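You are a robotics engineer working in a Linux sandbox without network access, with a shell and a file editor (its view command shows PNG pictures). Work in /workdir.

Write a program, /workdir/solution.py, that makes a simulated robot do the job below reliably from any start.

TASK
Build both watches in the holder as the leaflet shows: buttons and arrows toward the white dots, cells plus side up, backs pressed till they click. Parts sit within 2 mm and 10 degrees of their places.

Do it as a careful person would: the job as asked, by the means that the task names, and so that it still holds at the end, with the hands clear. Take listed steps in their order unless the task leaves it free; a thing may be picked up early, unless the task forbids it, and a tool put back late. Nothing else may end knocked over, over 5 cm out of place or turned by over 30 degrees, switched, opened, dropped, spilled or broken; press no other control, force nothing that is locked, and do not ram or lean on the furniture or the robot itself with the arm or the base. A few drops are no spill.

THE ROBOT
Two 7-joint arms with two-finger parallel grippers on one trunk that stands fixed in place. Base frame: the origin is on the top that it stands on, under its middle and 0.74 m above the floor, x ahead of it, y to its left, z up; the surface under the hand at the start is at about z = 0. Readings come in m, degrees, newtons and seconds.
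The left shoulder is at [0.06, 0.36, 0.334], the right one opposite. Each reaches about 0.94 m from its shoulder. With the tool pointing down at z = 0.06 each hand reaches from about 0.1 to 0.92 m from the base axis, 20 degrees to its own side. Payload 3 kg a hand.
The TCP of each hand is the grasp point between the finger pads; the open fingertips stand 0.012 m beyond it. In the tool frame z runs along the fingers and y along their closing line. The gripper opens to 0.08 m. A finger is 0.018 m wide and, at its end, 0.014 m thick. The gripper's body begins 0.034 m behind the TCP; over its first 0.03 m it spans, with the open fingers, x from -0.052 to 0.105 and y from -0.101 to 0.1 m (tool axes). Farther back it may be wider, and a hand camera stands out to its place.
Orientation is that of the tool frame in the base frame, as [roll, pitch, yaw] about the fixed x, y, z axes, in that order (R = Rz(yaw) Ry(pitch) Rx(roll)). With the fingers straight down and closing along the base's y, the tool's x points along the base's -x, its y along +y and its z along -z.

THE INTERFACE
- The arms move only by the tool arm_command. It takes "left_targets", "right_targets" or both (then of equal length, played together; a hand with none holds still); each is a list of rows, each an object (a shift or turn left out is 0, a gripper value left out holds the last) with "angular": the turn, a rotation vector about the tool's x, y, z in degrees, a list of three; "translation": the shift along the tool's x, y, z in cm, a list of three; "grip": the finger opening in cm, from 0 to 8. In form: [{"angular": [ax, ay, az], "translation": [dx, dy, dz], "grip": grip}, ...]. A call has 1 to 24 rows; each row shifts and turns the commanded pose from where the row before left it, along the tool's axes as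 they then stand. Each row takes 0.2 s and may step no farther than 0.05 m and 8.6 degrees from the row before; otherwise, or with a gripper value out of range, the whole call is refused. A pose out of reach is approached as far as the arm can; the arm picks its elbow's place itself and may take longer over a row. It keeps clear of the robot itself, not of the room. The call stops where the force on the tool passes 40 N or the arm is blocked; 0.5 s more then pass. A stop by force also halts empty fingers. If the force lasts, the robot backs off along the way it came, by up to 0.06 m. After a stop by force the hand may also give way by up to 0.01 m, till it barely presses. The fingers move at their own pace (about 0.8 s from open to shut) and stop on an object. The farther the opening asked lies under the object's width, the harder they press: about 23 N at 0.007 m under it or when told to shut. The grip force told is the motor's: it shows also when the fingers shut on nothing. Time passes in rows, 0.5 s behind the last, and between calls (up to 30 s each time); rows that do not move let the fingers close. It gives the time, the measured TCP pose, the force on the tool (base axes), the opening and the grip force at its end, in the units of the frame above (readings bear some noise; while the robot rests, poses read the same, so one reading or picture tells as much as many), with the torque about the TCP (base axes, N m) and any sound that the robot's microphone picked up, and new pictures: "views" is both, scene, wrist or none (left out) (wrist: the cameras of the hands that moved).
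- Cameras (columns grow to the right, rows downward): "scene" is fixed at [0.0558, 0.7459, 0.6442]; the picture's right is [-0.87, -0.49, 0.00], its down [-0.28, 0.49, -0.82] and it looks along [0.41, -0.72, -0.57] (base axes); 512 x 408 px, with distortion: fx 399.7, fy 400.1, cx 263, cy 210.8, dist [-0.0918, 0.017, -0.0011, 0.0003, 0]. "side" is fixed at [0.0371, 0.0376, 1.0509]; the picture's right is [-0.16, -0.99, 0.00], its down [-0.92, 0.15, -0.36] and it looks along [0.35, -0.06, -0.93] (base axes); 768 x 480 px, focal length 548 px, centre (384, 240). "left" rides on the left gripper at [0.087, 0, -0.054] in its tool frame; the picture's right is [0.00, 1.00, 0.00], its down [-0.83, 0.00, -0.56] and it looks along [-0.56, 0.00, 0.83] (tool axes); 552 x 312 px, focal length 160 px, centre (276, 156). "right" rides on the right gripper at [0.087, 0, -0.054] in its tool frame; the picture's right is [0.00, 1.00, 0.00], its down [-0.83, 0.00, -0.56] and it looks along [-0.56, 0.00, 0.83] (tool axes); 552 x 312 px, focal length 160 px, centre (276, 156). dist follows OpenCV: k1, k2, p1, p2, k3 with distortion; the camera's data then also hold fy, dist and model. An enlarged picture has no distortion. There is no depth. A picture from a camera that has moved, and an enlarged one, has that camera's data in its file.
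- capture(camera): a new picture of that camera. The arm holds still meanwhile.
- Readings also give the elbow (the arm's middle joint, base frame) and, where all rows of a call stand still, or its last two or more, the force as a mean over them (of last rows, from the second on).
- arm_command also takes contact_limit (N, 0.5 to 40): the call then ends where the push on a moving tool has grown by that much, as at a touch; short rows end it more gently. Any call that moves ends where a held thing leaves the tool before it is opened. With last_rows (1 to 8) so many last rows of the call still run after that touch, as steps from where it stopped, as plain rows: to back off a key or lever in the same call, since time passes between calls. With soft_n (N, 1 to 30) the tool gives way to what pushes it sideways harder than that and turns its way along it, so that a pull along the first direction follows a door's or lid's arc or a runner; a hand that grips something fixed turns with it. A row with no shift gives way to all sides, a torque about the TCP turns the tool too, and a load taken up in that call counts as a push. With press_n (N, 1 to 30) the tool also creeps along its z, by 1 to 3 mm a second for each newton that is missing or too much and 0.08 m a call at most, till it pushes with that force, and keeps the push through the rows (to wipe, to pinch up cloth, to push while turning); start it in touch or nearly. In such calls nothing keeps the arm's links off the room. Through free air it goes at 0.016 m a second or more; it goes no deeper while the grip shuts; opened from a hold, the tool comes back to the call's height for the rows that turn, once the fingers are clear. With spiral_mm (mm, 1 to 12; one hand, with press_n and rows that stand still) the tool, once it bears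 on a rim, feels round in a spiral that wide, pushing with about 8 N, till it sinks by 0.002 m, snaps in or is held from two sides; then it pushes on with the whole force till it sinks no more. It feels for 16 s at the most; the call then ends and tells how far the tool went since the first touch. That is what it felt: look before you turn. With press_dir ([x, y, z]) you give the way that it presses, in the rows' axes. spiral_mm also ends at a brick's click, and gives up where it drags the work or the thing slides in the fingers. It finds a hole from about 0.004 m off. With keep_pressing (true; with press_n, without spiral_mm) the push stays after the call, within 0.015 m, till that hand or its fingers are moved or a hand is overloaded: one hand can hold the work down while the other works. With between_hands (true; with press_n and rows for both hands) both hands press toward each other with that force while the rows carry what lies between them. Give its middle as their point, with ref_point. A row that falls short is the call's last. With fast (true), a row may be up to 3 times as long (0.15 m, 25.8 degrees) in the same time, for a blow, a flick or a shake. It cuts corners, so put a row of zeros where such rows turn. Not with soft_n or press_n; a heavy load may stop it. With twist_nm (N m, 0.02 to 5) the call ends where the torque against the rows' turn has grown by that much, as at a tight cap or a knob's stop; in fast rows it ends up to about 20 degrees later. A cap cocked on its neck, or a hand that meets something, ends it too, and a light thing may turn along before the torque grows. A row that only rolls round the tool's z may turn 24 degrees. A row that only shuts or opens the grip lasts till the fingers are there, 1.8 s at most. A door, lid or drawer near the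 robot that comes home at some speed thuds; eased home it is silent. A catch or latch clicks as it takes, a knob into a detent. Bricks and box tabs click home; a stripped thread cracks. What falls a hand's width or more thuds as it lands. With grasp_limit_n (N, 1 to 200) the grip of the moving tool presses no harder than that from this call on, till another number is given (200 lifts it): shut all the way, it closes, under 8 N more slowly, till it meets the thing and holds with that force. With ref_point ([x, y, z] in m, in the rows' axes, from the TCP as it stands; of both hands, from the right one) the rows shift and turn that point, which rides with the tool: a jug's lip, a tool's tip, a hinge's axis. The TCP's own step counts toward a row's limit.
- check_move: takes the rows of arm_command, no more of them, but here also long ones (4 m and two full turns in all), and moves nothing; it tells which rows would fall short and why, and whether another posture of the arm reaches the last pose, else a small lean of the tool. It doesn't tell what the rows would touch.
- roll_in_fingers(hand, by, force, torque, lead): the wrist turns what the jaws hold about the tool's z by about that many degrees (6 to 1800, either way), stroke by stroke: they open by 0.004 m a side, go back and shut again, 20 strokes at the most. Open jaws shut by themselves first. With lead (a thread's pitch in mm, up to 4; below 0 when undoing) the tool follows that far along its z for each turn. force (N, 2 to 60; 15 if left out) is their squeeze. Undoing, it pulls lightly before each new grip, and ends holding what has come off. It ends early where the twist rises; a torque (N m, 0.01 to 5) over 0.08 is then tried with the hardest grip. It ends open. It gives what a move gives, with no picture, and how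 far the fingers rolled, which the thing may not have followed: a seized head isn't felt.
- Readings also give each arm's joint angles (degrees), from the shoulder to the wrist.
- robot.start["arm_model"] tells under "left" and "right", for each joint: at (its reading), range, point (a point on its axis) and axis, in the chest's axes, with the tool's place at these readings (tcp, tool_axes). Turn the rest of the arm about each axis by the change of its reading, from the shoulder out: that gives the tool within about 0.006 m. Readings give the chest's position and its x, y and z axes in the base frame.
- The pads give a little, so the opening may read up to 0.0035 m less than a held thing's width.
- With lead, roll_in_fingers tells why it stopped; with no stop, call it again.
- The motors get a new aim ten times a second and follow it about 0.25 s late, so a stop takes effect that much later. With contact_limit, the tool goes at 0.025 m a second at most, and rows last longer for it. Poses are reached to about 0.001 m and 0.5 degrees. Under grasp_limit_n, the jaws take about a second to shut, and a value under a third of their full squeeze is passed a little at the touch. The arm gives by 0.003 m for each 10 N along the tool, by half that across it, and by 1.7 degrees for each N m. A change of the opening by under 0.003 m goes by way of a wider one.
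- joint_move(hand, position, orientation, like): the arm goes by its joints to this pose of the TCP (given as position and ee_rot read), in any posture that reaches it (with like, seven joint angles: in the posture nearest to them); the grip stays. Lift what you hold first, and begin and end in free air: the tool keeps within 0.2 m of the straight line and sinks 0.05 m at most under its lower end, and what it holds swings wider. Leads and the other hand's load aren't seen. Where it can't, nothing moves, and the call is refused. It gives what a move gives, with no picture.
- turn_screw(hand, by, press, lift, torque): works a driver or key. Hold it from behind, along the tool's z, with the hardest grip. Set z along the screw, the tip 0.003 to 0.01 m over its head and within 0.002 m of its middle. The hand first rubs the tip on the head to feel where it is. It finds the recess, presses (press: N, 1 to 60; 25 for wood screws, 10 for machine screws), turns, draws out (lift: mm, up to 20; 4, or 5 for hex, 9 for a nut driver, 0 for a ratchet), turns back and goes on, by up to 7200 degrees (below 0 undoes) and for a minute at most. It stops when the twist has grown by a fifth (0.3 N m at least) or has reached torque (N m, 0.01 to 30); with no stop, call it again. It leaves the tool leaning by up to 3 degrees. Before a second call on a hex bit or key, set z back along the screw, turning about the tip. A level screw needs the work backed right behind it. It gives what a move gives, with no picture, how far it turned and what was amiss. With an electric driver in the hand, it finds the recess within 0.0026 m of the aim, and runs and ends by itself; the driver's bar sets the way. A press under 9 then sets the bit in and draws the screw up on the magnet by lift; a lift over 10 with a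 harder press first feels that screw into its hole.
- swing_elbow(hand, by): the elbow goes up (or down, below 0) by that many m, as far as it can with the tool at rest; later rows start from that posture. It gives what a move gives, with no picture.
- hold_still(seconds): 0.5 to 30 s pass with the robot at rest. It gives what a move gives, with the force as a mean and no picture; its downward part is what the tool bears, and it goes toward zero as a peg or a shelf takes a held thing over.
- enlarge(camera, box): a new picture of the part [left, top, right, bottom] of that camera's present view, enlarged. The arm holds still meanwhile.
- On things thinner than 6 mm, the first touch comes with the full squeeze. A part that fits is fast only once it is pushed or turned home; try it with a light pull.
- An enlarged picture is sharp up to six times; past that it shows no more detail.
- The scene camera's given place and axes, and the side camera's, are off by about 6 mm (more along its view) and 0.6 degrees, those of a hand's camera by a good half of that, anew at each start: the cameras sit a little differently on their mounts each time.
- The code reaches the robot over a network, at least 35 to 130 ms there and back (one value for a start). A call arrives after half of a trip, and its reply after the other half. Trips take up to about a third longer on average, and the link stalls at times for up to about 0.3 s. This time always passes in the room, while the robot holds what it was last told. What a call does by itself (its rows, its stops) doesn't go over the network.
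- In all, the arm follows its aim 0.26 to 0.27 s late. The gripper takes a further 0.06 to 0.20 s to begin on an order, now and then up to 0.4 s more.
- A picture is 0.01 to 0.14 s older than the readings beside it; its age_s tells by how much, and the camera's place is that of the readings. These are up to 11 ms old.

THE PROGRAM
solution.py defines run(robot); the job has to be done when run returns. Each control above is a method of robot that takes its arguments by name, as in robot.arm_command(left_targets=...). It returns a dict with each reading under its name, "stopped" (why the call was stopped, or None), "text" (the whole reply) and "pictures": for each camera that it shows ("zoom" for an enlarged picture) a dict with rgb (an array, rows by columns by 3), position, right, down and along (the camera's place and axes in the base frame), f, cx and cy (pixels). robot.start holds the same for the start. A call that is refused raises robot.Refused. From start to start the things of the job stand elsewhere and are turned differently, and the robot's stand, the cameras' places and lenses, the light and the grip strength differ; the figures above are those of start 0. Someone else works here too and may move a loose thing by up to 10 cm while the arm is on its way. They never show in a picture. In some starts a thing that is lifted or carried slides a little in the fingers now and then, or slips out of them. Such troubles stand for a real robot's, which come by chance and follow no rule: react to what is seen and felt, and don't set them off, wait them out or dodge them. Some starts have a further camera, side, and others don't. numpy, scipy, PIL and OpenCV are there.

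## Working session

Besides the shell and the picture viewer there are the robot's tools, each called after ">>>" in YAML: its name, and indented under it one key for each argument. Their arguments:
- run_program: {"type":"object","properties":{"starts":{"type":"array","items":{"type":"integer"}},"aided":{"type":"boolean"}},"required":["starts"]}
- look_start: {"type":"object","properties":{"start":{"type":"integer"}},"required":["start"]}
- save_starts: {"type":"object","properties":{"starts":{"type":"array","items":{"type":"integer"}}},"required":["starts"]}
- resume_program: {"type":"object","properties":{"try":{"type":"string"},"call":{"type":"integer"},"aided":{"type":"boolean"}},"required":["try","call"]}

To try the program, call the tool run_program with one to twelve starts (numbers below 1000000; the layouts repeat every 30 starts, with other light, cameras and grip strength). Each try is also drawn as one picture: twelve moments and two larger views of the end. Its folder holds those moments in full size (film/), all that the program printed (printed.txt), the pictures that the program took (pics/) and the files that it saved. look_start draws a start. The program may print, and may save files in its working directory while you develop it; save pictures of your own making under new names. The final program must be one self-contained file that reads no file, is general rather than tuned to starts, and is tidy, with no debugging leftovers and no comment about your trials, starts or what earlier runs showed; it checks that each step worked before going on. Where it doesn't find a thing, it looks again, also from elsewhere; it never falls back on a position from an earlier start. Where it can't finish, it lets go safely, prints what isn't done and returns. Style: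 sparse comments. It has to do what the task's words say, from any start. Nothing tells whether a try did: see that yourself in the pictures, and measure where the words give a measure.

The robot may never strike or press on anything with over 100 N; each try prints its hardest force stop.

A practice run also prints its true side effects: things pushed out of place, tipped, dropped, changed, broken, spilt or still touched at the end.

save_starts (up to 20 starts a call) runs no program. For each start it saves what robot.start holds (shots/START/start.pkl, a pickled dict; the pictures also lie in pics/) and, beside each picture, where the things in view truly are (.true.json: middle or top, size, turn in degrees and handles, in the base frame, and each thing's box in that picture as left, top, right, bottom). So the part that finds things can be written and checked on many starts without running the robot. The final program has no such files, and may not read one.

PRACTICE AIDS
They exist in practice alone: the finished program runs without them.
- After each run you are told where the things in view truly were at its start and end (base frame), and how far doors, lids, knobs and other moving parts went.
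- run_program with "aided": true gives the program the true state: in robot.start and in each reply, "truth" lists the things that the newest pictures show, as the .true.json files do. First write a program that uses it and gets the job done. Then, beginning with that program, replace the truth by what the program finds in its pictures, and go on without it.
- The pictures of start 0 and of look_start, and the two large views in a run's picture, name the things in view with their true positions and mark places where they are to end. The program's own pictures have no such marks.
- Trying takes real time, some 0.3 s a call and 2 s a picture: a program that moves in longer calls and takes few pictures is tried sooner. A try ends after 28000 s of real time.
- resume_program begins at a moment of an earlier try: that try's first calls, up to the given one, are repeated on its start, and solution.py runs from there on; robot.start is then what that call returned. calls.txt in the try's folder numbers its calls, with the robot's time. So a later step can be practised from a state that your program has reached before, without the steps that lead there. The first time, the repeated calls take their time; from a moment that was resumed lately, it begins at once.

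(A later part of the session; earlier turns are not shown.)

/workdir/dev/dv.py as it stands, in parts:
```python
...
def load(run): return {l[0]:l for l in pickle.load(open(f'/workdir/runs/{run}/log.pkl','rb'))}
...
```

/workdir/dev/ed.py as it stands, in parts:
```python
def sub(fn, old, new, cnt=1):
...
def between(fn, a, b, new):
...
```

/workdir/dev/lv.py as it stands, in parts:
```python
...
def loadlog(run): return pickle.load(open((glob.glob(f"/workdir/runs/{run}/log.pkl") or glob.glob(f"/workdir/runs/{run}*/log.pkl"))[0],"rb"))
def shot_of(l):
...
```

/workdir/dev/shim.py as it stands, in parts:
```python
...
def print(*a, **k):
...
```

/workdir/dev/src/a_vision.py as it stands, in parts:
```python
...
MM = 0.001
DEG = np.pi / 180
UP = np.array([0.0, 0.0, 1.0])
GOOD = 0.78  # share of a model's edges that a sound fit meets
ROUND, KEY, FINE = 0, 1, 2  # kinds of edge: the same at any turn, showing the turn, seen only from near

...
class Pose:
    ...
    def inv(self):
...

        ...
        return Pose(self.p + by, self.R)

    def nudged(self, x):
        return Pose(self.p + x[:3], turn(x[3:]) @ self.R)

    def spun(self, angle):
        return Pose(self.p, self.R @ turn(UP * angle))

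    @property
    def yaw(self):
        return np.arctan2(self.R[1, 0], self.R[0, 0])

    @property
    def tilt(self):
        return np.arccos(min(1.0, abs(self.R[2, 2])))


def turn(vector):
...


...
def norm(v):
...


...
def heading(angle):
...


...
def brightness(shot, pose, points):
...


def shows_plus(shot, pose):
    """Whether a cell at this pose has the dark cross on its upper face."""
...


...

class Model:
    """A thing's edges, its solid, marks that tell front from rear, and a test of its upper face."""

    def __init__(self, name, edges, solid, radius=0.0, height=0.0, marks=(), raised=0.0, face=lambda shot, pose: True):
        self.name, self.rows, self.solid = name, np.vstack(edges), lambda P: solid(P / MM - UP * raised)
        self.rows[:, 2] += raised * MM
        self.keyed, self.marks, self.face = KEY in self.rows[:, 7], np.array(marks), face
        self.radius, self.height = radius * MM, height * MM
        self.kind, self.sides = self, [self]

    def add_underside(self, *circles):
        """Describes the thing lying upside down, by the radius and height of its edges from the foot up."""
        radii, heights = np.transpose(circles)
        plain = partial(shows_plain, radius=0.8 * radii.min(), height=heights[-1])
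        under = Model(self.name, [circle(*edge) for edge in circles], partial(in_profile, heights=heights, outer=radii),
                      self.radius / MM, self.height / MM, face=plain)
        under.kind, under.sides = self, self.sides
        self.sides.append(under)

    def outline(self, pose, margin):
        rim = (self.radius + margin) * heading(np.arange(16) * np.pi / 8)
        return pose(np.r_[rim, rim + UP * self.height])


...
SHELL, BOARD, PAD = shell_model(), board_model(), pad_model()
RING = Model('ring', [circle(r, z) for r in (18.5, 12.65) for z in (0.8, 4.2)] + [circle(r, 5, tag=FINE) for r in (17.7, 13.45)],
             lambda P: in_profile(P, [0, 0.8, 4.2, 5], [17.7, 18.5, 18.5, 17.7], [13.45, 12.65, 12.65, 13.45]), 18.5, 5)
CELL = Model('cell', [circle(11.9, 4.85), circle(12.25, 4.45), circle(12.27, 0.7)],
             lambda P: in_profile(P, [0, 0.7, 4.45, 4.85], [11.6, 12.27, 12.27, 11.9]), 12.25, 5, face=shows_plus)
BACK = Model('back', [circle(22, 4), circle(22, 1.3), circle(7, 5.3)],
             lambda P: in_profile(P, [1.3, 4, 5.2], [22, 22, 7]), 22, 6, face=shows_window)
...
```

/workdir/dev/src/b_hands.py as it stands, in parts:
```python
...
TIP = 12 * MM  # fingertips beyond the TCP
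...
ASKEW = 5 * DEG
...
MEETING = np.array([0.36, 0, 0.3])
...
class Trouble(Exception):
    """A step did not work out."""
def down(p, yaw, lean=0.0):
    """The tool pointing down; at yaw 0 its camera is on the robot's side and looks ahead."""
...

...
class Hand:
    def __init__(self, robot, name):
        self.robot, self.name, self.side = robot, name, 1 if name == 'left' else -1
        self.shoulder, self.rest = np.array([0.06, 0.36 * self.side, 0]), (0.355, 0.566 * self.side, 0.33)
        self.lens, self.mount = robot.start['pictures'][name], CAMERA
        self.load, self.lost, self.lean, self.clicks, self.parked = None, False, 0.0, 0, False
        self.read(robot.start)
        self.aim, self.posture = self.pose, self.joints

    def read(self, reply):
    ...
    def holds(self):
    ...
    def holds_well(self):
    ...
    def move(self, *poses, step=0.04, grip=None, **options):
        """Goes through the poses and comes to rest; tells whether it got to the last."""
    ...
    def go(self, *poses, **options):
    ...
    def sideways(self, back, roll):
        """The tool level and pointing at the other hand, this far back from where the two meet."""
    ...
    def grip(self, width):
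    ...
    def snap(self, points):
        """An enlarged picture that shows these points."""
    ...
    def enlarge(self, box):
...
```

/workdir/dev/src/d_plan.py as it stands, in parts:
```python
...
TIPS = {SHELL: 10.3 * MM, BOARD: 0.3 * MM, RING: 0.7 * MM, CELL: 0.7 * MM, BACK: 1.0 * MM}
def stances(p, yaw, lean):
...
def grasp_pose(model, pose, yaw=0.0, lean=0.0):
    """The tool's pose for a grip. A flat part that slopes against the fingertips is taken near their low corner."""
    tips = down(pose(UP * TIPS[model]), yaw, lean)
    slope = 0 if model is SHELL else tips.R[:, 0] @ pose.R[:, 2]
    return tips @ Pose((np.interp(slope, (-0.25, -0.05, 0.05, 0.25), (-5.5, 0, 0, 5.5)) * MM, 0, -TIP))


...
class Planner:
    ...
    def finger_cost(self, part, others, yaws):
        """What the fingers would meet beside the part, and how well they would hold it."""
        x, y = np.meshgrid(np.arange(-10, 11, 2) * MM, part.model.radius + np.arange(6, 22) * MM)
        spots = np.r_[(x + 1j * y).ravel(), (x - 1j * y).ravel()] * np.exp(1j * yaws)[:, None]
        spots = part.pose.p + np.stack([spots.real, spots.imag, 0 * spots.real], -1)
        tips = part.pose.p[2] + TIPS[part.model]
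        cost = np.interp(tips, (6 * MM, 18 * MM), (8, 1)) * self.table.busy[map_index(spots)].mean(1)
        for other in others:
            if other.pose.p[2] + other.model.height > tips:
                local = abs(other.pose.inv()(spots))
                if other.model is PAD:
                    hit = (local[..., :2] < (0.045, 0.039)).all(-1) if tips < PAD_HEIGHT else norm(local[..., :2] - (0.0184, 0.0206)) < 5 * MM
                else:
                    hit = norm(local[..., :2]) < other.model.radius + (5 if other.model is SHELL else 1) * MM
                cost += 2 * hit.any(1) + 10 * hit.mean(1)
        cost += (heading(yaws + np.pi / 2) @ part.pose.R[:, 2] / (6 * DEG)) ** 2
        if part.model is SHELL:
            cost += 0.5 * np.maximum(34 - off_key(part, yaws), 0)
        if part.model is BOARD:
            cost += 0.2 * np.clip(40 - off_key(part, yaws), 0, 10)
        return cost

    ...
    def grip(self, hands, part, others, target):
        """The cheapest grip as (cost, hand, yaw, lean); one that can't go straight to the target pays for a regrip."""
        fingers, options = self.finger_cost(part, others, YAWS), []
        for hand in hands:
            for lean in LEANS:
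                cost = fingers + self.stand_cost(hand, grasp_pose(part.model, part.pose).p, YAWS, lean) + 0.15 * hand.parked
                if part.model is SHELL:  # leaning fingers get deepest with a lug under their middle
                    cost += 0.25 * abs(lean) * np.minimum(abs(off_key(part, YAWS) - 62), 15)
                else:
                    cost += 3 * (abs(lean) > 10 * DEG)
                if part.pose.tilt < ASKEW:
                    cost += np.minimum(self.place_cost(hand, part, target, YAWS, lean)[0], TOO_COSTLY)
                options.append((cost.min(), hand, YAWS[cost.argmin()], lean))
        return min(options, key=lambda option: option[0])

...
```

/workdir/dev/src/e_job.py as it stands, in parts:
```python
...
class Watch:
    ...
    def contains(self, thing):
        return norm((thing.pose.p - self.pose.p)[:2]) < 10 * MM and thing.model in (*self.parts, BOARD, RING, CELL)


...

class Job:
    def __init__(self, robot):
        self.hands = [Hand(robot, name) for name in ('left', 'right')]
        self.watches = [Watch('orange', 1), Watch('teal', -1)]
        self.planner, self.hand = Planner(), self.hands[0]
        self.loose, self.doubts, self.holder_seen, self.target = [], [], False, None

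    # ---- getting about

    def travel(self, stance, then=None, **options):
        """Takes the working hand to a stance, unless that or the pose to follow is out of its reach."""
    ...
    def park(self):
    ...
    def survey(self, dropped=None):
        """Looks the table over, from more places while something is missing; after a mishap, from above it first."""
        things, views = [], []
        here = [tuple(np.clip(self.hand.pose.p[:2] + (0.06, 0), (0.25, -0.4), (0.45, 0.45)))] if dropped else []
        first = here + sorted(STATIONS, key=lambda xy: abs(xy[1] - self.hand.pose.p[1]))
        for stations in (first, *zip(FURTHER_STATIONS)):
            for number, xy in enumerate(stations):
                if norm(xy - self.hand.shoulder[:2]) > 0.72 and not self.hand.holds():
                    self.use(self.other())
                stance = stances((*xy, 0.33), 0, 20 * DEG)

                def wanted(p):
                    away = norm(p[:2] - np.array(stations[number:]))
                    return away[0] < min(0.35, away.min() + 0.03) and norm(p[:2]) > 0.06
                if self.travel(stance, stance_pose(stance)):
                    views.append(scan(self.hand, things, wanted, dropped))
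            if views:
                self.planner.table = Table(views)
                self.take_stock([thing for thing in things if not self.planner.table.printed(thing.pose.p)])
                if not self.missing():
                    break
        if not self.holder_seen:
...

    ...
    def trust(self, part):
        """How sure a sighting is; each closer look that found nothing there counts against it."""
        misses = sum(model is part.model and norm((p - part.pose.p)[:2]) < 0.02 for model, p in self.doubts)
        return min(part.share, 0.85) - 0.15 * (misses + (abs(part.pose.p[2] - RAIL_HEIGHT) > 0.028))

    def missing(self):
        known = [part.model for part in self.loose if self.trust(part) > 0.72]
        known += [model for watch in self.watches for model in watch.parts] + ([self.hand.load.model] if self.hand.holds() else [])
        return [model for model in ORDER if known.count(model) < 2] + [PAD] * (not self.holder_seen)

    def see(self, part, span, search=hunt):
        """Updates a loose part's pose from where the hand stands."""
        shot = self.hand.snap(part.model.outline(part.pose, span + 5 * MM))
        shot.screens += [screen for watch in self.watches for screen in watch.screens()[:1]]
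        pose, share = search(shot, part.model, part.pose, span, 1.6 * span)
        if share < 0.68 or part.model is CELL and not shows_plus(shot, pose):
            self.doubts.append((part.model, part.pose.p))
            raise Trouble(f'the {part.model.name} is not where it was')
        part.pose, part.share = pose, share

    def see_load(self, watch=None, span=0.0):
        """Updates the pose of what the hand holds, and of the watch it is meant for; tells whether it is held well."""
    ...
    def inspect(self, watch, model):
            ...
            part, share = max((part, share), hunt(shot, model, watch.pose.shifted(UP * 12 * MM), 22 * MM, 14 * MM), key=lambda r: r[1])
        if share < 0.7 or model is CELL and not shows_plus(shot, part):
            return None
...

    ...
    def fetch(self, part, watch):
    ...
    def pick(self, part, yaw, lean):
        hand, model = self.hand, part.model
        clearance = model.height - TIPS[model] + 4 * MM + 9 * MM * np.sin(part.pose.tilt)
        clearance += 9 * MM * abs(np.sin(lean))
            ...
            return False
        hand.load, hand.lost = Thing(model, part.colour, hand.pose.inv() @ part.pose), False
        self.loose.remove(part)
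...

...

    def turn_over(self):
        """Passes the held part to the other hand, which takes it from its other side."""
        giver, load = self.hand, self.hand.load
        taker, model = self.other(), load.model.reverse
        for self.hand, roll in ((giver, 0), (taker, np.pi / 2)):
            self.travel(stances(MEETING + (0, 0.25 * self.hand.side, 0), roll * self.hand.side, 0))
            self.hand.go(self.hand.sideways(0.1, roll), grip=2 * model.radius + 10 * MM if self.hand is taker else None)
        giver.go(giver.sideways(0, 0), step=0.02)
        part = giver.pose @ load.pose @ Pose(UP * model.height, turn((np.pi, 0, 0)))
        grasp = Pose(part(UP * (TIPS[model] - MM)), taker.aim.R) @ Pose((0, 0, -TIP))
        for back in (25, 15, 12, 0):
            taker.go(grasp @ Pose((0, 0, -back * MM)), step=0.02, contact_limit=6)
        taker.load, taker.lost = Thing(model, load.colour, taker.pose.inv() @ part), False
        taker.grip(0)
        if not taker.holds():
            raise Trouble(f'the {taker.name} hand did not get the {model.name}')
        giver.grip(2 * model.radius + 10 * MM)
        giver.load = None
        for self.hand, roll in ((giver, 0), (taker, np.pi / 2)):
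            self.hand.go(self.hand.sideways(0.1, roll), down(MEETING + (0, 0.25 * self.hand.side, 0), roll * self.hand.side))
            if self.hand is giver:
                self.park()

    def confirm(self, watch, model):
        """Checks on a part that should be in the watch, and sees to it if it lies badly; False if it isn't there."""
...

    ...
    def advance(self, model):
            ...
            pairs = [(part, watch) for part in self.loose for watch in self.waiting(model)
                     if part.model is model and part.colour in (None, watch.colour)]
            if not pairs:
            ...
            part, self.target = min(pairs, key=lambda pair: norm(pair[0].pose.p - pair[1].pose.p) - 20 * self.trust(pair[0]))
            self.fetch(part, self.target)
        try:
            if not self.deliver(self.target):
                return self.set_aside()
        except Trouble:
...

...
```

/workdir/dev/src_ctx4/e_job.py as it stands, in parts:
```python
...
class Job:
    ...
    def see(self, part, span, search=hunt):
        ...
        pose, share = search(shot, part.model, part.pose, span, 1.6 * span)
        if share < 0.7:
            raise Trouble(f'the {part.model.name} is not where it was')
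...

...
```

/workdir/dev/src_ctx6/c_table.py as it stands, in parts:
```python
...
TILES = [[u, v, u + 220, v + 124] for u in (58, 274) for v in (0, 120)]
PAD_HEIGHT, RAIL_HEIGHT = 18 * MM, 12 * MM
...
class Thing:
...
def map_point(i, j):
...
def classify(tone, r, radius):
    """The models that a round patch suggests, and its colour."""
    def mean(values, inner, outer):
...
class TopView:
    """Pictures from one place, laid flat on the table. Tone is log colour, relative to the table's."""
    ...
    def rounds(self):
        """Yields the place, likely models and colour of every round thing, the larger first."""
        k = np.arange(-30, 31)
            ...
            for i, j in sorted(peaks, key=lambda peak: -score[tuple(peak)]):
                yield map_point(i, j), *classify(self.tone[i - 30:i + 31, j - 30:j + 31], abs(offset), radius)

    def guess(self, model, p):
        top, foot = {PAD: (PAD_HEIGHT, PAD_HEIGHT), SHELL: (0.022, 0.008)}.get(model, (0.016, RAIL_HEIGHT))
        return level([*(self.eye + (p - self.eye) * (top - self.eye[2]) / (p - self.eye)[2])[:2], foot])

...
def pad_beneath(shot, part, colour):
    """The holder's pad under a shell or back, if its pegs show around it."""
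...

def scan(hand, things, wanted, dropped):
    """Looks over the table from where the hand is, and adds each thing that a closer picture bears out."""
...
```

```bash
cd /workdir && cat dev/shim.py dev/build.py dev/ed.py dev/exp/inject.py dev/exp/h2.py dev/ev.sh dev/t.sh; ls; ls runs 2>/dev/null | tail -5
```

```text
# ---- debug shim
import pickle as _pk, sys as _sys, time as _time, traceback as _tb
np.set_printoptions(precision=1, suppress=True, linewidth=200)
LOG, _TR, _SPY = [], open('trace.txt', 'w'), []
def show(p): return 'None' if p is None else f'{p.p*1000} y{p.yaw/DEG:.1f} t{p.R[:2,2]/DEG}'
def _callers(k=2, n=4):
    f = _sys._getframe(k); names = []
    while f and len(names) < n:
        if f.f_code.co_name not in ('snap', 'go', 'wrapped', 'locate', '<genexpr>', 'command', 'call'): names.append(f.f_code.co_name)
        f = f.f_back
    return names
def note(*a): print(f'{_SPY[0].t:6.1f} c{_SPY[0].n}', *a, file=_TR, flush=True)
_enlarge = Hand.enlarge
def _logged_enlarge(self, box):
    shot = _enlarge(self, box); shot.index = len(LOG)
    LOG.append(dict(hand=self.name, jpg=cv2.imencode('.png', np.uint8(shot.rgb)[..., ::-1])[1], f=shot.f, centre=shot.centre, tool=(self.pose.p, self.pose.R),
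                    mount=(self.mount.p, self.mount.R), width=self.width, by=_callers(), t=self.robot.t, call=self.robot.n, truth=self.robot.last.get('truth'), fits=[]))
    return shot
Hand.enlarge = _logged_enlarge
_depth = [0]
def _logged(f):
    def wrapped(shot, model, pose, *a, **k):
        _depth[0] += 1; t0 = _time.process_time()
        try: out, share = f(shot, model, pose, *a, **k)
        finally: _depth[0] -= 1
        if hasattr(shot, 'index') and not _depth[0]:
            LOG[shot.index]['fits'].append((model.name.upper(), (pose.p, pose.R), (out.p, out.R), share))
            note(f'  #{shot.index}', '<'.join(_callers(2, 2)), model.name, show(out), f'{share:.2f}', 'moved', (out.p - pose.p) * 1000, *['HUNTED'] * (_time.process_time() - t0 > 2.5))
        return out, share
    return wrapped
locate, hunt, follow = map(_logged, (locate, hunt, follow))
_move = Hand.move
def _logged_move(self, *poses, **k):
    ok = _move(self, *poses, **k)
    note('  move', self.name[0], '<'.join(_callers(2, 2)), ok, self.pose.p * 1000, f'y{self.yaw/DEG:.0f} err', (self.pose.p - poses[-1].p) * 1000, 
         f'w{self.width*1000:.1f} F', self.force, *(['q', np.rint(self.joints / DEG).astype(int)] if _callers(2, 1) == ['travel'] else []))
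    return ok
Hand.move = _logged_move
def _trace(cls, name, fmt):
    f = getattr(cls, name)
    def wrapped(self, *a, **k):
        r = f(self, *a, **k); note(name.upper(), fmt(self, r, *a)); return r
    setattr(cls, name, wrapped)
_trace(Planner, 'grip', lambda s, r, hands, part, *a: f'{part.model.name} {part.colour} {show(part.pose)} cost {r[0]:.1f} {r[1].name} yaw {r[2]/DEG:.0f} lean {r[3]/DEG:.0f}')
_trace(Job, 'inspect', lambda s, r, w, m: f'{w.colour} {m.name} {show(r)} seated {r and seated(m, r)}')
_trace(Job, 'survey', lambda s, r, *a: f'missing {[m.name for m in s.missing()]} leaflet {show(s.planner.table.leaflet)} ' + ' '.join(f'{t.model.name}{np.rint(t.pose.p*1000).astype(int)}' for t in s.loose))
for _n in ('set_aside', 'centre', 'tamp'): _trace(Job, _n, lambda s, r, *a: '')
_trace(Hand, 'straighten', lambda s, r: f'{s.name} {s.pose.p*1000} {s.joints/DEG}')
_trace(Hand, 'calibrate', lambda s, r: f'{s.name} {r} {s.mount.p*1000}')
class _Spy:
    def __init__(self, robot):
        self._r = robot; self.last = {}; self.n = 0; self.start = dict(robot.start); self.t = self.start.get('t', 0); _SPY.append(self)
        if 'left' not in self.start['pictures']:
            self.start['pictures'] = {n: dict(rgb=np.zeros((312, 552, 3)), f=160.5, cx=276., cy=156.) for n in ('left', 'right')}
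    def __getattr__(self, k):
        a = getattr(self._r, k)
        if not callable(a) or k == 'Refused': return a
        def call(**kw):
            r = a(**kw); self.last = r; self.n += 1; self.t = r.get('t') or self.t
            if r.get('stopped'): note('STOPPED', r['stopped'])
            if r.get('heard'): note('HEARD', r['heard'])
            if 'short' in r['text']: note('SHORT', [l for l in r['text'].split('\n') if 'short' in l])
            if 'press_n' in kw: note('PRESS', kw['press_n'], [np.array(r[f'{h}_{q}']) * s for h in ('left', 'right') if h + '_targets' in kw for q, s in (('position', 1000), ('force', 1))])
            return r
        return call
_print = print
def print(*a, **k):
    if 'file' not in k: note('PRINT', *a)
    if 'file' in k or not str(a[0]).startswith('Looking'): _print(*a, **k)
_run = run
def run(robot):
    t0 = _time.time(); spy = _Spy(robot)
    try: _run(spy)
    finally:
        _pk.dump(LOG, open('log.pkl', 'wb'))
        print('mishaps', open('trace.txt').read().count('PRINT Looking'))
        print('sim', spy.t, 'real', round(_time.time() - t0), 'cpu', round(_time.process_time()), 'calls', spy.n, 'pictures', len(LOG))
"""python dev/build.py [final | exp/NAME.py]"""
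import sys,glob
arg=sys.argv[1] if len(sys.argv)>1 else ''
src=''.join(open(f).read() for f in sorted(glob.glob('/workdir/dev/src/*.py')))
if arg!='final':
    if arg: src+='\n\n'+open('/workdir/dev/'+arg).read()
    src+='\n\n'+open('/workdir/dev/shim.py').read()
open('/workdir/solution.py','w').write(src)
compile(src,'solution.py','exec')
print('built',len(src.splitlines()),'lines')
def sub(fn, old, new, cnt=1):
    s=open(fn).read(); assert s.count(old)>=1, (fn, old[:70]); open(fn,'w').write(s.replace(old,new,cnt))
def between(fn, a, b, new):
    s=open(fn).read(); i=s.index(a); j=s.index(b,i+1) if b else len(s); open(fn,'w').write(s[:i]+new+s[j:])
A='dev/src/a_vision.py'; B='dev/src/b_hands.py'; C='dev/src/c_table.py'; D='dev/src/d_plan.py'; E='dev/src/e_job.py'
# ---- fault injection (dev only)
import sys as _s
P_DROP, P_OFF, WHERE = 0.45, 0.0, ('pick', 'deliver', 'deliver', 'deliver', 'put')
_rng, _arm = [None], [None]
_cmd = Hand.command
def _stack():
    f = _s._getframe(2); out = []
    while f: out.append(f.f_code.co_name); f = f.f_back
    return out
def _command(self, rows, **options):
    st = _stack()
    if _arm[0] and self.load and not self.lost and 'grip' not in st and 'set_aside' not in st and 'survey' not in st and 'release' not in st and _arm[0] in st and len(rows) > 2:
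        k = int(_rng[0].integers(1, len(rows)))
        _arm[0] = None
        rows = [dict(r) for r in rows[:min(k + 2, 22)]]; k = min(k, len(rows))
        rows[k - 1]['grip'] = min(8, self.width * 100 + 0.8)
        _cmd(self, rows + [STILL] * 2, **options)
        _cmd(self, [{'grip': 0}] * 2)
        self.lost, self.stopped = True, 'the held thing left the tool'
        note('INJECT drop', self.load.model.name, self.pose.p * 1000)
        return False
    return _cmd(self, rows, **options)
Hand.command = _command
_pick = Job.pick
def _ipick(self, part, yaw, lean):
    if _rng[0] is None: _rng[0] = np.random.default_rng(int(abs(self.hand.robot.start['left_position'][0] + self.hand.robot.start['right_force'][0] * 7) * 1e5) + SEED)
    _arm[0] = _rng[0].choice(WHERE) if _rng[0].random() < P_DROP else None
    return _pick(self, part, yaw, lean)
Job.pick = _ipick
_put = Job.put
def _iput(self, watch, yaw):
    ok = _put(self, watch, yaw)
    if ok and _rng[0].random() < P_OFF:
        d = heading(np.array(_rng[0].random() * 7)) * _rng[0].uniform(1.5, 6) * MM
        a = _rng[0].normal() * 10 * DEG * self.hand.load.model.keyed
        pose = self.hand.pose.shifted(UP * (5 if self.hand.load.model is SHELL else 2) * MM)
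        self.hand.move(pose, pose.shifted(d).spun(a), step=0.003, contact_limit=3)
        note('INJECT off', self.hand.load.model.name, d * 1000, f'{a/DEG:.0f}')
    return ok
Job.put = _iput
SEED = 0
def run(robot):
    job = Job(robot)
    job.prepare(); job.survey(); job.target = job.watches[0]
    for model in (CELL, BOARD, BACK, SHELL):
        model.reverse = model
        part = next(p for p in job.loose if p.model is model)
        job.fetch(part, job.target)
        job.turn_over()
        hand = job.hand
        hand.snap(model.outline(hand.pose @ hand.load.pose, 9 * MM))
        with suppress(Trouble):
            job.set_aside()
        p = job.loose[-1].pose.p; job.loose[-1].model = RING
        job.travel(stances((*p[:2], 0.04), hand.yaw - 1.2 * hand.side, 0), grip=0.06)
        hand.snap(model.outline(level((*p[:2], 0)), 7 * MM))
        hand.rise(CRUISE)
    job.survey()
    job.park()
#!/bin/bash
# ev.sh RUN : main events
grep -E "${2:-GRIP|SET_ASIDE|CENTRE|TAMP|STRAIGHT|PRINT|SHORT|STOPPED|INJECT|INSPECT}" runs/$1/trace.txt | grep -v "force on the tool changed" | sed -e 's/  */ /g; s/\[ /[/g; s/PRINT Looking again:/!!/; s/stopped in row/row/; s/; the commanded.*//; s/ None / /; s/hand did not get through//; s/the held thing left the tool/SLIP/' | cut -c1-${W:-120}
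t () 
{ 
    awk -v a=$2 -v b=$3 '$1>=a && $1<=b' runs/$1/trace.txt | grep -v -E 'hunt<|scan<|pad_b' | sed -e 's/  */ /g; s/stopped in row/row/; s/; the commanded.*//; s/the force on the tool changed by as much as was asked/TOUCH/; s/ move / /; s/\[ /[/g' | cut -c1-140
}
dev
pics
runs
shots
solution.py
start0
view
022_start48
023_start0
024_start0
024_start18
025_start18
```

```bash
cd /workdir && cat dev/base.py dev/under2.py dev/survey.py | head -120; diff dev/src_ctx6/a_vision.py dev/src/a_vision.py | tail -30; tail -5 runs/025_start18/trace.txt | cut -c1-400
```

```text
import numpy as np, cv2, pickle
from scipy.spatial.transform import Rotation as Rot

def down(yaw, lean=0.0):
    return (Rot.from_euler('z', yaw, degrees=True) * Rot.from_euler('y', lean, degrees=True)).as_matrix() @ np.diag([-1., 1, -1])

class Arm:
    def __init__(s, robot, name):
        s.robot, s.name = robot, name
        s.read(robot.start)
        s.p, s.R = s.mp.copy(), s.mR.copy()
    def read(s, r):
        s.r = r
        s.mp = np.array(r[s.name + '_position'])
        s.mR = Rot.from_euler('xyz', r[s.name + '_ee_rot'], degrees=True).as_matrix()
    def rows(s, p, R, grip=None, step=0.045, turn=8.0):
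        rv = Rot.from_matrix(s.R.T @ R).as_rotvec()
        n = max(1, int(np.ceil(max(np.linalg.norm(p - s.p) / step, np.degrees(np.linalg.norm(rv)) / turn))))
        out = []
        for i in range(n):
            Ri = s.R @ Rot.from_rotvec(rv * i / n).as_matrix()
            row = dict(translation=(Ri.T @ (p - s.p) / n * 100).tolist(), angular=np.degrees(rv / n).tolist())
            if grip is not None: row['grip'] = grip * 100
            out.append(row)
        return out
    def go(s, p, R=None, grip=None, step=0.045, **kw):
        p = np.array(p, float); R = s.R if R is None else R
        rows = s.rows(p, R, grip, step)
        for i in range(0, len(rows), 24):
            r = s.robot.arm_command(**{s.name + '_targets': rows[i:i + 24]}, **kw)
            s.read(r)
            if r['stopped']: break
        s.p, s.R = p, R
        if r['stopped']: s.p, s.R = s.mp.copy(), s.mR.copy()
        print(s.name, 'go', np.round(p, 4), 'err mm', np.round((s.mp - p) * 1000, 2), 'deg', np.round(np.degrees(Rot.from_matrix(s.mR @ R.T).as_rotvec()), 2), r['stopped'], r[s.name+'_force'], r[s.name+'_joint angles'])
        return r

def project(c, P):
    d = np.asarray(P, float) - c['position']
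    z = d @ c['along']
    return np.stack([c['cx'] + c['f'] * (d @ c['right']) / z, c['cy'] + c['f'] * (d @ c['down']) / z], -1)
import sys; sys.path.insert(0,'dev'); sys.argv=sys.argv[:1]
from lv import *
import time
def detail(shot,pose,m):
    k=m.face.keywords; g=np.arange(-k['radius'],k['radius'],0.25); points=np.stack(np.meshgrid(g,g,[k['height']]),-1)[:,:,0]
    light=brightness(shot,pose,points); d=abs(gaussian_filter(light,2)-gaussian_filter(light,6)); return np.percentile(d[norm(points[...,:2])<k['radius']],98)
L=loadlog('025_start18')
for m,idx,at in ((CELL,(29,30,61),(.431,-.33)),(BOARD,(35,36),(.2993,.1011)),(BACK,(41,42),(.361,-.35)),(SHELL,(47,48,74,84),(.169,-.0801))):
    for i in idx:
        shot=shot_of(L[i]); g=level((at[0]+.002,at[1]-.002,0.002))
        p,s=hunt(shot,m.sides[1],g,8*MM,12*MM); q,t=hunt(shot,m,g,8*MM,12*MM)
        print(m.name,i,np.round(p.p*1e3-np.r_[at,0]*1e3,1),f't{p.tilt/DEG:.1f} share {s:.2f} detail {detail(shot,p,m.sides[1]):.3f} | upright {t:.2f}')
# upright parts seen as undersides, and face checks of upright parts
from collections import defaultdict
F=defaultdict(list)
for run in ('019_start10','020_start1','020_start7','021_start23','021_start29'):
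    for i,l in enumerate(loadlog(run)):
        for f in l['fits'][-1:]:
            m=globals()[f[0]]
            if f[3]>0.8 and len(m.sides)>1 and f[2][0][0]<0.5:
                shot=shot_of(l); pose=Pose(*f[2]); F[m.name,l['by'][0],'face'].append(m.face(shot,pose))
                if l['by'][0] in('scan','inspect'): F[m.name,l['by'][0],'under'].append(locate(shot,m.sides[1],pose,2*MM,5*MM)[1])
for k,v in F.items(): print(k,len(v),round(float(np.mean(v)),2) if k[2]=='face' else round(max(v),2),end='; ')
import pickle, json, glob, numpy as np, cv2, os
ims=[];sc=[]
for s in range(20):
    d=pickle.load(open(f'shots/{s}/start.pkl','rb'))
    print(s, list(d['pictures']), d['left_position'], d['right_position'], d['chest position'], d['pictures']['scene']['position'])
    if 'side' in d['pictures']: ims.append(cv2.resize(d['pictures']['side']['rgb'],(512,320),interpolation=cv2.INTER_AREA))
    sc.append(d['pictures']['scene']['rgb'])
def grid(l,n):
    while len(l)%n: l.append(np.zeros_like(l[0]))
    return np.vstack([np.hstack(l[i:i+n]) for i in range(0,len(l),n)])[...,::-1]
cv2.imwrite('view/side.png',grid(ims[:12],3))
cv2.imwrite('view/scene.png',grid(sc[:12],4))
>         under = Model(self.name, [circle(*edge) for edge in circles], partial(in_profile, heights=heights, outer=radii),
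>                       self.radius / MM, self.height / MM, face=plain)
>         under.kind, under.sides = self, self.sides
>         self.sides.append(under)
171c208
<              lambda P: in_profile(P, [0, 0.7, 4.45, 4.85], [11.6, 12.27, 12.27, 11.9]), 12.25, 5)
---
>              lambda P: in_profile(P, [0, 0.7, 4.45, 4.85], [11.6, 12.27, 12.27, 11.9]), 12.25, 5, face=shows_plus)
173c210,214
<              lambda P: in_profile(P, [1.3, 4, 5.2], [22, 22, 7]), 22, 6)
---
>              lambda P: in_profile(P, [1.3, 4, 5.2], [22, 22, 7]), 22, 6, face=shows_window)
> SHELL.add_underside((23, 0.7), (23, 12.5), (21.7, 13.95), (17.8, 14))
> BOARD.add_underside((18.35, 0.3), (18.35, 3), (17.4, 4))
> CELL.add_underside((12.25, 0.5), (12.25, 4.3), (11.6, 5))
> BACK.add_underside((22, 1.9), (22, 4.65), (18.6, 4.7), (17.8, 6))
320,328d360
< def shows_plus(shot, pose):
<     """Whether a cell at this pose has the dark cross on its upper face."""
<     g = np.arange(-5, 5.1, 0.25)
<     middles = np.stack(np.meshgrid(g, g, [5]), -1).reshape(-1, 1, 1, 3)
<     star = 1.6 * heading((np.arange(0, 90, 10)[:, None] + 45 * np.arange(8)) * DEG)
<     light = np.log(shot.sample(shot.project(pose(MM * (middles + star)))).mean(-1) + 10)
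<     return (light[..., 1::2].min(-1) - light[..., ::2].max(-1)).max() > 0.33
< 
< 
340c372
<     return pose, share + 0.15 * (model is CELL and shows_plus(shot, pose))
---
>     return pose, share + (0.15 * (model is CELL) if model.face(shot, pose) else -0.35)
 352.5 c225   move r travel<survey True [ 359.9 -422.9  331.6] y0 err [-0.1 -2.9  1.6] w79.9 F [-0.8  0.2  0.3] q [-39 -34  26 146   8  85 -22]
 352.5 c229 SURVEY missing ['shell', 'board', 'cell', 'back'] leaflet [533.9 106.2   0. ] y-5.0 t[0. 0.] ring[ 342 -219   12] ring[ 342 -151   12] board[ 408 -152   12] cell[ 282 -151   -8] cell[ 435 -332   -3] shell[396 108   0] back[294 208  10]
 356.0 c230   move r travel<park True [ 355.5 -565.   329.7] y-0 err [ 0.5  1.  -0.3] w79.9 F [-0.5  0.5 -0.6] q [-46 -34  10 151   6  63 -40]
 356.0 c230 PRINT mishaps 0
 356.0 c230 PRINT sim 356.0 real 440 cpu 37 calls 230 pictures 90
```

```bash
cd /workdir && cat dev/lv.py | head -40; cat > dev/faces.py <<'E'
import sys; sys.path.insert(0,'dev'); sys.argv=sys.argv[:1]
from lv import *
import glob,os
from collections import defaultdict
F=defaultdict(list); bad=[]
for run in sorted(os.listdir('runs')):
    if run[:3] not in ('019','020','021'): continue
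    for i,l in enumerate(loadlog(run)):
        for f in l['fits']:
            m=globals()[f[0]]
            if m in (CELL,BACK) and f[3]>0.72 and f[2][0][0]<0.5:
                shot=shot_of(l); pose=Pose(*f[2]); ok=m.face(shot,pose); F[m.name,l['by'][0]].append(ok)
                if not ok: bad.append((run,i,m.name,l['by'][0],round(f[3],2),np.rint(pose.p*1e3).astype(int).tolist()))
for k,v in F.items(): print(k,len(v),round(float(np.mean(v)),3))
for b in bad: print(b)
E
python dev/faces.py
```

```text
"""python dev/lv.py RUN cols scale idx...  : overlays of logged pictures"""
exec(''.join(open(f).read() for f in sorted(__import__('glob').glob('/workdir/dev/src/*.py'))))
import sys,pickle,glob
np.set_printoptions(precision=2, suppress=True, linewidth=170)
def show(p): return f'{p.p*1000} yaw {p.yaw/DEG:.2f} tilt {p.R[:2,2]/DEG}'
def loadlog(run): return pickle.load(open((glob.glob(f"/workdir/runs/{run}/log.pkl") or glob.glob(f"/workdir/runs/{run}*/log.pkl"))[0],"rb"))
def shot_of(l):
    rgb=cv2.imdecode(l['jpg'],1)[...,::-1]; T=Pose(*l['tool'])
    return Shot(dict(rgb=rgb,f=l['f'],cx=l['centre'][0]+.5,cy=l['centre'][1]+.5),T@Pose(*l['mount']),[(finger_solid(l['width']),T)])
def overlay(shot,items,k=2,text=''):
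    im=cv2.resize(shot.rgb,None,fx=k,fy=k,interpolation=cv2.INTER_CUBIC if k>=1 else cv2.INTER_AREA).clip(0,255).astype(np.uint8)
    for model,pose in items:
        P,n=shot.edges(model,pose)
        for q in shot.project(pose(P)): cv2.circle(im,tuple(np.rint(((q+.5)*k-.5)*16).astype(int)),12,(255,0,255),-1,cv2.LINE_AA,4)
    cv2.putText(im,text,(4,16),0,.5,(255,255,0),1,cv2.LINE_AA)
    return im
def save(ims,n,fn='/workdir/view/a.png'):
    ims=[np.uint8(np.clip(i,0,255)) for i in ims]
    while len(ims)%n: ims.append(np.zeros_like(ims[0]))
    cv2.imwrite(fn,np.vstack([np.hstack(ims[i:i+n]) for i in range(0,len(ims),n)])[...,::-1])
if __name__=='__main__' and len(sys.argv)>3:
    L=loadlog(sys.argv[1]); idx=[]
    for a in sys.argv[4:]: idx+=list(range(int(a.split('-')[0]),int(a.split('-')[-1])+1))
    ims=[]
    for i in idx:
        if i>=len(L): break
        l=L[i]; last={f[0]:f for f in l['fits'] if f[0]}
        ims.append(overlay(shot_of(l),[(globals()[f[0]],Pose(*f[2])) for f in last.values()],float(sys.argv[3]),f"{i} {l['hand'][0]} t{l['t']} {[b for b in l['by'] if b not in('look',)][:2]} "+' '.join(f'{f[3]:.2f}' for f in last.values())))
    save(ims,int(sys.argv[2]))
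('cell', 'scan') 66 0.924
('back', 'scan') 83 1.0
('cell', 'see') 99 1.0
('cell', 'see_load') 210 1.0
('cell', 'inspect') 50 1.0
('back', 'see') 111 1.0
('back', 'see_load') 204 1.0
('back', 'inspect') 141 1.0
('020_start12', 13, 'cell', 'scan', np.float64(1.0), [230, -105, 2])
('020_start6', 11, 'cell', 'scan', np.float64(0.91), [279, -220, 4])
('020_start6', 12, 'cell', 'scan', np.float64(1.0), [275, -151, 3])
('020_start7', 10, 'cell', 'scan', np.float64(0.89), [279, -52, 0])
('021_start20', 12, 'cell', 'scan', np.float64(1.0), [287, -142, 1])
```

```bash
cd /workdir && cat > dev/cls.py <<'E'
import sys; sys.path.insert(0,'dev'); sys.argv=sys.argv[:1]
from lv import *
L=loadlog('025_start18')
idx=[i for i,l in enumerate(L) if l['by'][:2]==['<listcomp>','scan'] or (l['by'][0]=='scan' and not l['fits'])]
idx=[i for i in idx if i>49]
print(idx)
for k in range(0,len(idx),4):
    v=TopView([shot_of(L[i]) for i in idx[k:k+4]])
    print('view',v.eye)
    for p,models,colour in v.rounds():
        for n,at in (('cell',(.431,-.33)),('board',(.2993,.1011)),('back',(.361,-.35)),('shell',(.169,-.0801))):
            if norm(p[:2]-at)<0.02: print('  ',n,np.rint(p*1e3),[m.name for m in models],colour)
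E
python dev/cls.py
```

```text
[50, 51, 52, 64, 65, 66, 67, 70, 71, 72, 73, 76, 77, 78, 79, 80, 81, 82, 83, 86, 87, 88, 89]
view [ 0.25 -0.15  0.41]
   shell [172. -81.  15.] ['shell'] orange
   back [ 360. -346.   15.] [] None
   board [300.  89.  15.] [] None
   board [301.  92.  15.] [] None
   shell [173. -82.  15.] [] None
   back [ 358. -344.   15.] [] None
   cell [ 429. -327.   15.] ['cell'] None
   board [307.  94.  15.] [] None
   shell [175. -75.  15.] ['cell'] None
view [0.25 0.27 0.41]
   board [298. 108.  15.] [] None
   board [300. 106.  15.] [] None
   board [294. 108.  15.] [] None
view [0.32 0.06 0.41]
   board [302.  96.  15.] [] None
   back [ 364. -337.   15.] [] None
   board [302.  99.  15.] [] None
   back [ 361. -337.   15.] [] None
   cell [ 430. -321.   15.] ['cell'] None
   board [297.  95.  15.] [] None
view [0.3  0.5  0.41]
view [0.18 0.07 0.41]
   back [ 353. -340.   15.] [] None
   board [297.  99.  15.] [] None
   board [293.  99.  15.] [] None
   back [ 355. -339.   15.] [] None
   cell [ 421. -320.   15.] [] None
   board [300. 101.  15.] [] None
view [ 0.29 -0.42  0.41]
   back [ 361. -353.   15.] [] None
   shell [174. -86.  15.] ['shell'] orange
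   board [300.  82.  15.] [] None
   shell [173. -84.  15.] [] None
   back [ 364. -351.   15.] [] None
   cell [ 430. -335.   15.] ['cell'] None
   shell [168. -85.  15.] [] None
```

```bash
cd /workdir && cp -r dev/src dev/src_ctx7a && python - <<'E'
import sys; sys.path.insert(0,'dev')
from ed import *
between(A,'def shows_plus','class Model:','''def plus_merit(shot, pose):
    """A cell has a dark cross on its upper face, which from afar may be lost."""
    g = np.arange(-5, 5.1, 0.25)
    middles = np.stack(np.meshgrid(g, g, [5]), -1).reshape(-1, 1, 1, 3)
    light = brightness(shot, pose, middles + 1.6 * heading((np.arange(0, 90, 10)[:, None] + 45 * np.arange(8)) * DEG))
    if (light[..., 1::2].min(-1) - light[..., ::2].max(-1)).max() > 0.33:
        return 0.15
    return WRONG_FACE * (norm(pose.p - shot.camera.p) < 0.3)


def window_merit(shot, pose):
    """A back has a dark disc in its middle."""
    inner, outer = (brightness(shot, pose, r * heading(np.arange(24) * np.pi / 12) + 5.3 * UP) for r in (5.5, 8.5))
    return WRONG_FACE * (np.median(outer - inner) < 0.35)


def plain_merit(shot, pose, radius, height):
    g = np.arange(-radius, radius, 0.25)
    points = np.stack(np.meshgrid(g, g, [height]), -1)[:, :, 0]
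    light = brightness(shot, pose, points)
    detail = abs(gaussian_filter(light, 2) - gaussian_filter(light, 6))
    return WRONG_FACE * (np.percentile(detail[norm(points[..., :2]) < radius], 98) > 0.14)


''')
sub(A,"ROUND, KEY, FINE =","WRONG_FACE = -0.35\nROUND, KEY, FINE =")
sub(A,"face=lambda shot, pose: True","face=lambda shot, pose: 0")
sub(A,"and a test of its upper face.","and a rating of its upper face.")
sub(A,"partial(shows_plain,","partial(plain_merit,")
sub(A,"face=shows_plus","face=plus_merit"); sub(A,"face=shows_window","face=window_merit")
sub(A,"share + (0.15 * (model is CELL) if model.face(shot, pose) else -0.35)","share + model.face(shot, pose)")
sub(A,"    def outline(self, pose, margin):","""    @property
    def upright(self):
        return self.kind is self

    def outline(self, pose, margin):""")
s=open(A).read()
s+='''

def identify(models, search):
    """The pose, share and model that a search fits best; a clear fit ends it."""
    found = []
    for model in dict.fromkeys(models):
        found.append((*search(model), model))
        if found[-1][1] > 0.85:
            break
    return max(found, key=lambda result: result[1])
'''
open(A,'w').write(s)

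sub(C,"the place, likely models and colour of every","the place, radius, likely models and colour of every")
sub(C,"yield map_point(i, j), *classify(","yield map_point(i, j), radius * MM, *classify(")
sub(C,".get(model, (0.016, RAIL_HEIGHT))",".get(model.kind, (0.016, RAIL_HEIGHT))")
between(C,'def scan(',None,'''def scan(hand, things, wanted, dropped, any_side):
    """Looks over the table from where the hand is, and adds each thing that a closer picture bears out."""
    def new(model, p):
        return all(norm((p - other.pose.p)[:2]) > (10 * MM if model.kind is dropped or other.model is PAD else other.model.radius)
                   for other in things)

    def search(model):
        method = hunt if model.kind is dropped else partial(locate, turning=True)
        return method(shot, model, view.guess(model, p), 6 * MM, 22 * MM, slack=(6 * MM, 2 * DEG))
    view = TopView([hand.enlarge(box) for box in TILES])
    for p, radius, models, colour in view.rounds():
        if dropped and any_side and abs(radius - dropped.radius) < 2 * MM and (colour or dropped is not SHELL):
            models = models + dropped.sides
        models = [model for model in models if wanted(p) and new(model, p)]
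        if models:
            shot = hand.snap(models[0].outline(view.guess(models[0], p), 10 * MM))
            pose, share, model = identify(models, search)
            if share > 0.62 and new(model, pose.p):
                part = Thing(model, colour if model.kind in (PAD, SHELL) else None, pose, share)
                things += [part] + (pad_beneath(shot, part, colour) if model in (SHELL, BACK) else [])
    return view
''')

sub(D,"TIPS[model]), yaw, lean)","TIPS[model.kind]), yaw, lean)")
sub(D,"slope = 0 if model is SHELL","slope = 0 if model.kind is SHELL")
sub(D,"TIPS[part.model]","TIPS[part.model.kind]")
sub(D,"(5 if other.model is SHELL else 1)","(5 if other.model.kind is SHELL else 1)")
sub(D,"if part.pose.tilt < ASKEW:","if part.pose.tilt < ASKEW and part.model.upright:")

sub(E,"and thing.model in (*self.parts, BOARD, RING, CELL)","and thing.model.kind in (*self.parts, BOARD, RING, CELL)")
sub(E,"scan(self.hand, things, wanted, dropped))","scan(self.hand, things, wanted, dropped, stations is not first))")
sub(E,"misses = sum(model is part.model and","misses = sum(model is part.model.kind and")
sub(E,"""        known = [part.model for part in self.loose if self.trust(part) > 0.72]
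        known += [model for watch in self.watches for model in watch.parts] + ([self.hand.load.model] if self.hand.holds() else [])
""","""        parts = [part for part in self.loose if self.trust(part) > 0.72] + [self.hand.load] * self.hand.holds()
        known = [part.model.kind for part in parts] + [model for watch in self.watches for model in watch.parts]
""")
sub(E,"""        pose, share = search(shot, part.model, part.pose, span, 1.6 * span)
        if share < 0.68 or part.model is CELL and not shows_plus(shot, pose):
            self.doubts.append((part.model, part.pose.p))
            raise Trouble(f'the {part.model.name} is not where it was')
        part.pose, part.share = pose, share
""","""        pose, share, model = identify([part.model, *part.model.sides], lambda side: search(shot, side, part.pose, span, 1.6 * span))
        if share < 0.68:
            self.doubts.append((model.kind, part.pose.p))
            raise Trouble(f'the {model.name} is not where it was')
        part.pose, part.share, part.model = pose, share, model
""")
sub(E,"if share < 0.7 or model is CELL and not shows_plus(shot, part):","if share < 0.7:")
sub(E,'''"""Updates a loose part's pose from where the hand stands."""''','''"""Updates a loose part's pose, and which side is up, from where the hand stands."""''')
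sub(E,"clearance = model.height - TIPS[model] +","clearance = model.height - TIPS[model.kind] +")
sub(E,"Thing(model, part.colour, hand.pose.inv() @ part.pose), False","Thing(part.model, part.colour, hand.pose.inv() @ part.pose), False")
sub(E,"""                     if part.model is model and part.colour in (None, watch.colour)]""","""                     if part.model.kind is model and part.colour in (None, watch.colour) and self.trust(part) > 0.45]""")
sub(E,"""            self.fetch(part, self.target)
        try:""","""            self.fetch(part, self.target)
        if not self.hand.load.model.upright and self.hand.holds_well():
            self.turn_over()
        try:""")
between(E,"    def turn_over(self):","    def confirm(",'''    def turn_over(self):
        """Rights the held part by passing it to the other hand, the two pointing at each other."""
        giver, taker = self.hand, self.other()
        rolls = {giver: 0, taker: np.pi / 2}
        width = 2 * giver.load.model.radius + 10 * MM
        for self.hand, roll in rolls.items():
            self.travel(stances(self.hand.berth, roll * self.hand.side, 0), grip=width if self.hand is taker else None)
        try:
            for hand, roll in rolls.items():
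                hand.go(hand.sideways(0.1, roll))
            giver.go(giver.sideways(0, 0) @ Pose(R=turn(np.cross(UP, giver.load.pose.R[:, 2]))), step=0.02)
            taker.take_from(giver)
        finally:
            for self.hand in sorted(rolls, key=Hand.holds):
                if not self.hand.holds():
                    self.hand.load = None
                    self.hand.grip(width)
                self.hand.go(self.hand.sideways(0.1, rolls[self.hand]), down(self.hand.berth, rolls[self.hand] * self.hand.side))
                if not self.hand.holds():
                    self.park()
        self.see_load()

''')
sub(B,"        self.lens, self.mount =","        self.berth = MEETING + (0, 0.25 * self.side, 0)\n        self.lens, self.mount =")
E
grep -n "take_from\|TIPS" dev/src/*.py
```

```text
dev/src/d_plan.py:16:TIPS = {SHELL: 10.3 * MM, BOARD: 0.3 * MM, RING: 0.7 * MM, CELL: 0.7 * MM, BACK: 1.0 * MM}
dev/src/d_plan.py:29:    tips = down(pose(UP * TIPS[model.kind]), yaw, lean)
dev/src/d_plan.py:102:        tips = part.pose.p[2] + TIPS[part.model.kind]
dev/src/e_job.py:219:        clearance = model.height - TIPS[model.kind] + 4 * MM + 9 * MM * np.sin(part.pose.tilt)
dev/src/e_job.py:312:            taker.take_from(giver)
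dev/src/e_job.py:333:            if model in (SHELL, BACK) or norm(offset.p[:2]) > 15 * MM or offset.p[2] + TIPS[model] > SHELL.height:
```

```bash
cd /workdir && python - <<'E'
import sys; sys.path.insert(0,'dev')
from ed import *
sub(E,"taker.take_from(giver)","hand_over(giver, taker)")
sub(E,"class Job:",'''def hand_over(giver, taker):
    """The taker grips the giver's part from its far side."""
    model = giver.load.model.kind
    part = giver.pose @ giver.load.pose @ Pose(UP * model.height, turn((np.pi, 0, 0)))
    grasp = Pose(part(UP * (TIPS[model] - MM)), taker.aim.R) @ Pose((0, 0, -TIP))
    for back in (25, 15, 12):
        taker.go(grasp @ Pose((0, 0, -back * MM)), step=0.02, contact_limit=6)
    taker.move(grasp, step=0.02, contact_limit=6)
    taker.load, taker.lost = Thing(model, giver.load.colour, taker.pose.inv() @ part), False
    taker.grip(0)
    if not taker.holds():
        raise Trouble(f'the {taker.name} hand did not get the {model.name}')
    giver.load = None


class Job:''')
E
W=150 dev/ev.sh 022_start30 | tail -32; ls runs/022_start30
```

```text
 687.3 c630 GRIP cell [48. -285.3 -14.3] y-3.9 t[28.2 12.9] cost 9928.2 left yaw -85 lean -27
 687.3 c631 SHORT ["left hand would fall short: row 2, 3, 4 (row 2: the arm would meet the robot's body; short by 0.316 m and 25.0 degrees; no clear p
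 687.3 c631 GRIP cell [48. -285.3 -14.3] y-3.9 t[28.2 12.9] cost 9940.2 left yaw -85 lean -27
 687.3 c632 SHORT ["left hand would fall short: row 2, 3, 4 (row 2: the arm would meet the robot's body; short by 0.316 m and 25.0 degrees; no clear p
 687.3 c632 GRIP cell [48. -285.3 -14.3] y-3.9 t[28.2 12.9] cost 9952.2 left yaw -85 lean -27
 687.3 c633 SHORT ["left hand would fall short: row 2, 3, 4 (row 2: the arm would meet the robot's body; short by 0.316 m and 25.0 degrees; no clear p
 687.3 c633 GRIP cell [48. -285.3 -14.3] y-3.9 t[28.2 12.9] cost 9964.2 left yaw -85 lean -27
 687.3 c634 SHORT ["left hand would fall short: row 2, 3, 4 (row 2: the arm would meet the robot's body; short by 0.316 m and 25.0 degrees; no clear p
 687.3 c634 GRIP cell [48. -285.3 -14.3] y-3.9 t[28.2 12.9] cost 9976.2 left yaw -85 lean -27
 687.3 c635 SHORT ["left hand would fall short: row 2, 3, 4 (row 2: the arm would meet the robot's body; short by 0.316 m and 25.0 degrees; no clear p
 687.3 c635 GRIP cell [48. -285.3 -14.3] y-3.9 t[28.2 12.9] cost 9988.2 left yaw -85 lean -27
 687.3 c636 SHORT ["left hand would fall short: row 2, 3, 4 (row 2: the arm would meet the robot's body; short by 0.316 m and 25.0 degrees; no clear p
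 687.3 c636 GRIP cell [48. -285.3 -14.3] y-3.9 t[28.2 12.9] cost 10000.2 left yaw -85 lean -27
 687.3 c637 SHORT ["left hand would fall short: row 2, 3, 4 (row 2: the arm would meet the robot's body; short by 0.316 m and 25.0 degrees; no clear p
 687.3 c637 GRIP cell [48. -285.3 -14.3] y-3.9 t[28.2 12.9] cost 10012.2 left yaw -85 lean -27
 687.3 c638 SHORT ["left hand would fall short: row 2, 3, 4 (row 2: the arm would meet the robot's body; short by 0.316 m and 25.0 degrees; no clear p
 687.3 c638 GRIP cell [48. -285.3 -14.3] y-3.9 t[28.2 12.9] cost 10024.2 left yaw -85 lean -27
 687.3 c639 SHORT ["left hand would fall short: row 2, 3, 4 (row 2: the arm would meet the robot's body; short by 0.316 m and 25.0 degrees; no clear p
 687.3 c639 GRIP cell [48. -285.3 -14.3] y-3.9 t[28.2 12.9] cost 10036.2 left yaw -85 lean -27
 687.3 c640 SHORT ["left hand would fall short: row 2, 3, 4 (row 2: the arm would meet the robot's body; short by 0.316 m and 25.0 degrees; no clear p
 687.3 c640 GRIP cell [48. -285.3 -14.3] y-3.9 t[28.2 12.9] cost 10048.2 left yaw -85 lean -27
 687.3 c641 SHORT ["left hand would fall short: row 2, 3, 4 (row 2: the arm would meet the robot's body; short by 0.316 m and 25.0 degrees; no clear p
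 687.3 c641 GRIP cell [48. -285.3 -14.3] y-3.9 t[28.2 12.9] cost 10060.2 left yaw -85 lean -27
 687.3 c642 SHORT ["left hand would fall short: row 2, 3, 4 (row 2: the arm would meet the robot's body; short by 0.316 m and 25.0 degrees; no clear p
 687.3 c642 GRIP cell [48. -285.3 -14.3] y-3.9 t[28.2 12.9] cost 10072.2 left yaw -85 lean -27
 687.3 c643 SHORT ["left hand would fall short: row 2, 3, 4 (row 2: the arm would meet the robot's body; short by 0.316 m and 25.0 degrees; no clear p
 687.3 c643 GRIP cell [48. -285.3 -14.3] y-3.9 t[28.2 12.9] cost 10084.2 left yaw -85 lean -27
 687.3 c644 SHORT ["left hand would fall short: row 2, 3, 4 (row 2: the arm would meet the robot's body; short by 0.316 m and 25.0 degrees; no clear p
 687.3 c644 PRINT Giving up: no grip on the cell works.
 694.4 c646 PRINT Not done: cell of the orange watch, back of the orange watch, back of the teal watch.
 694.4 c646 PRINT mishaps 7
 694.4 c646 PRINT sim 694.4 real 958 cpu 198 calls 646 pictures 351
calls.txt
film
film.png
log.pkl
pics
printed.txt
solution.py
trace.txt
```

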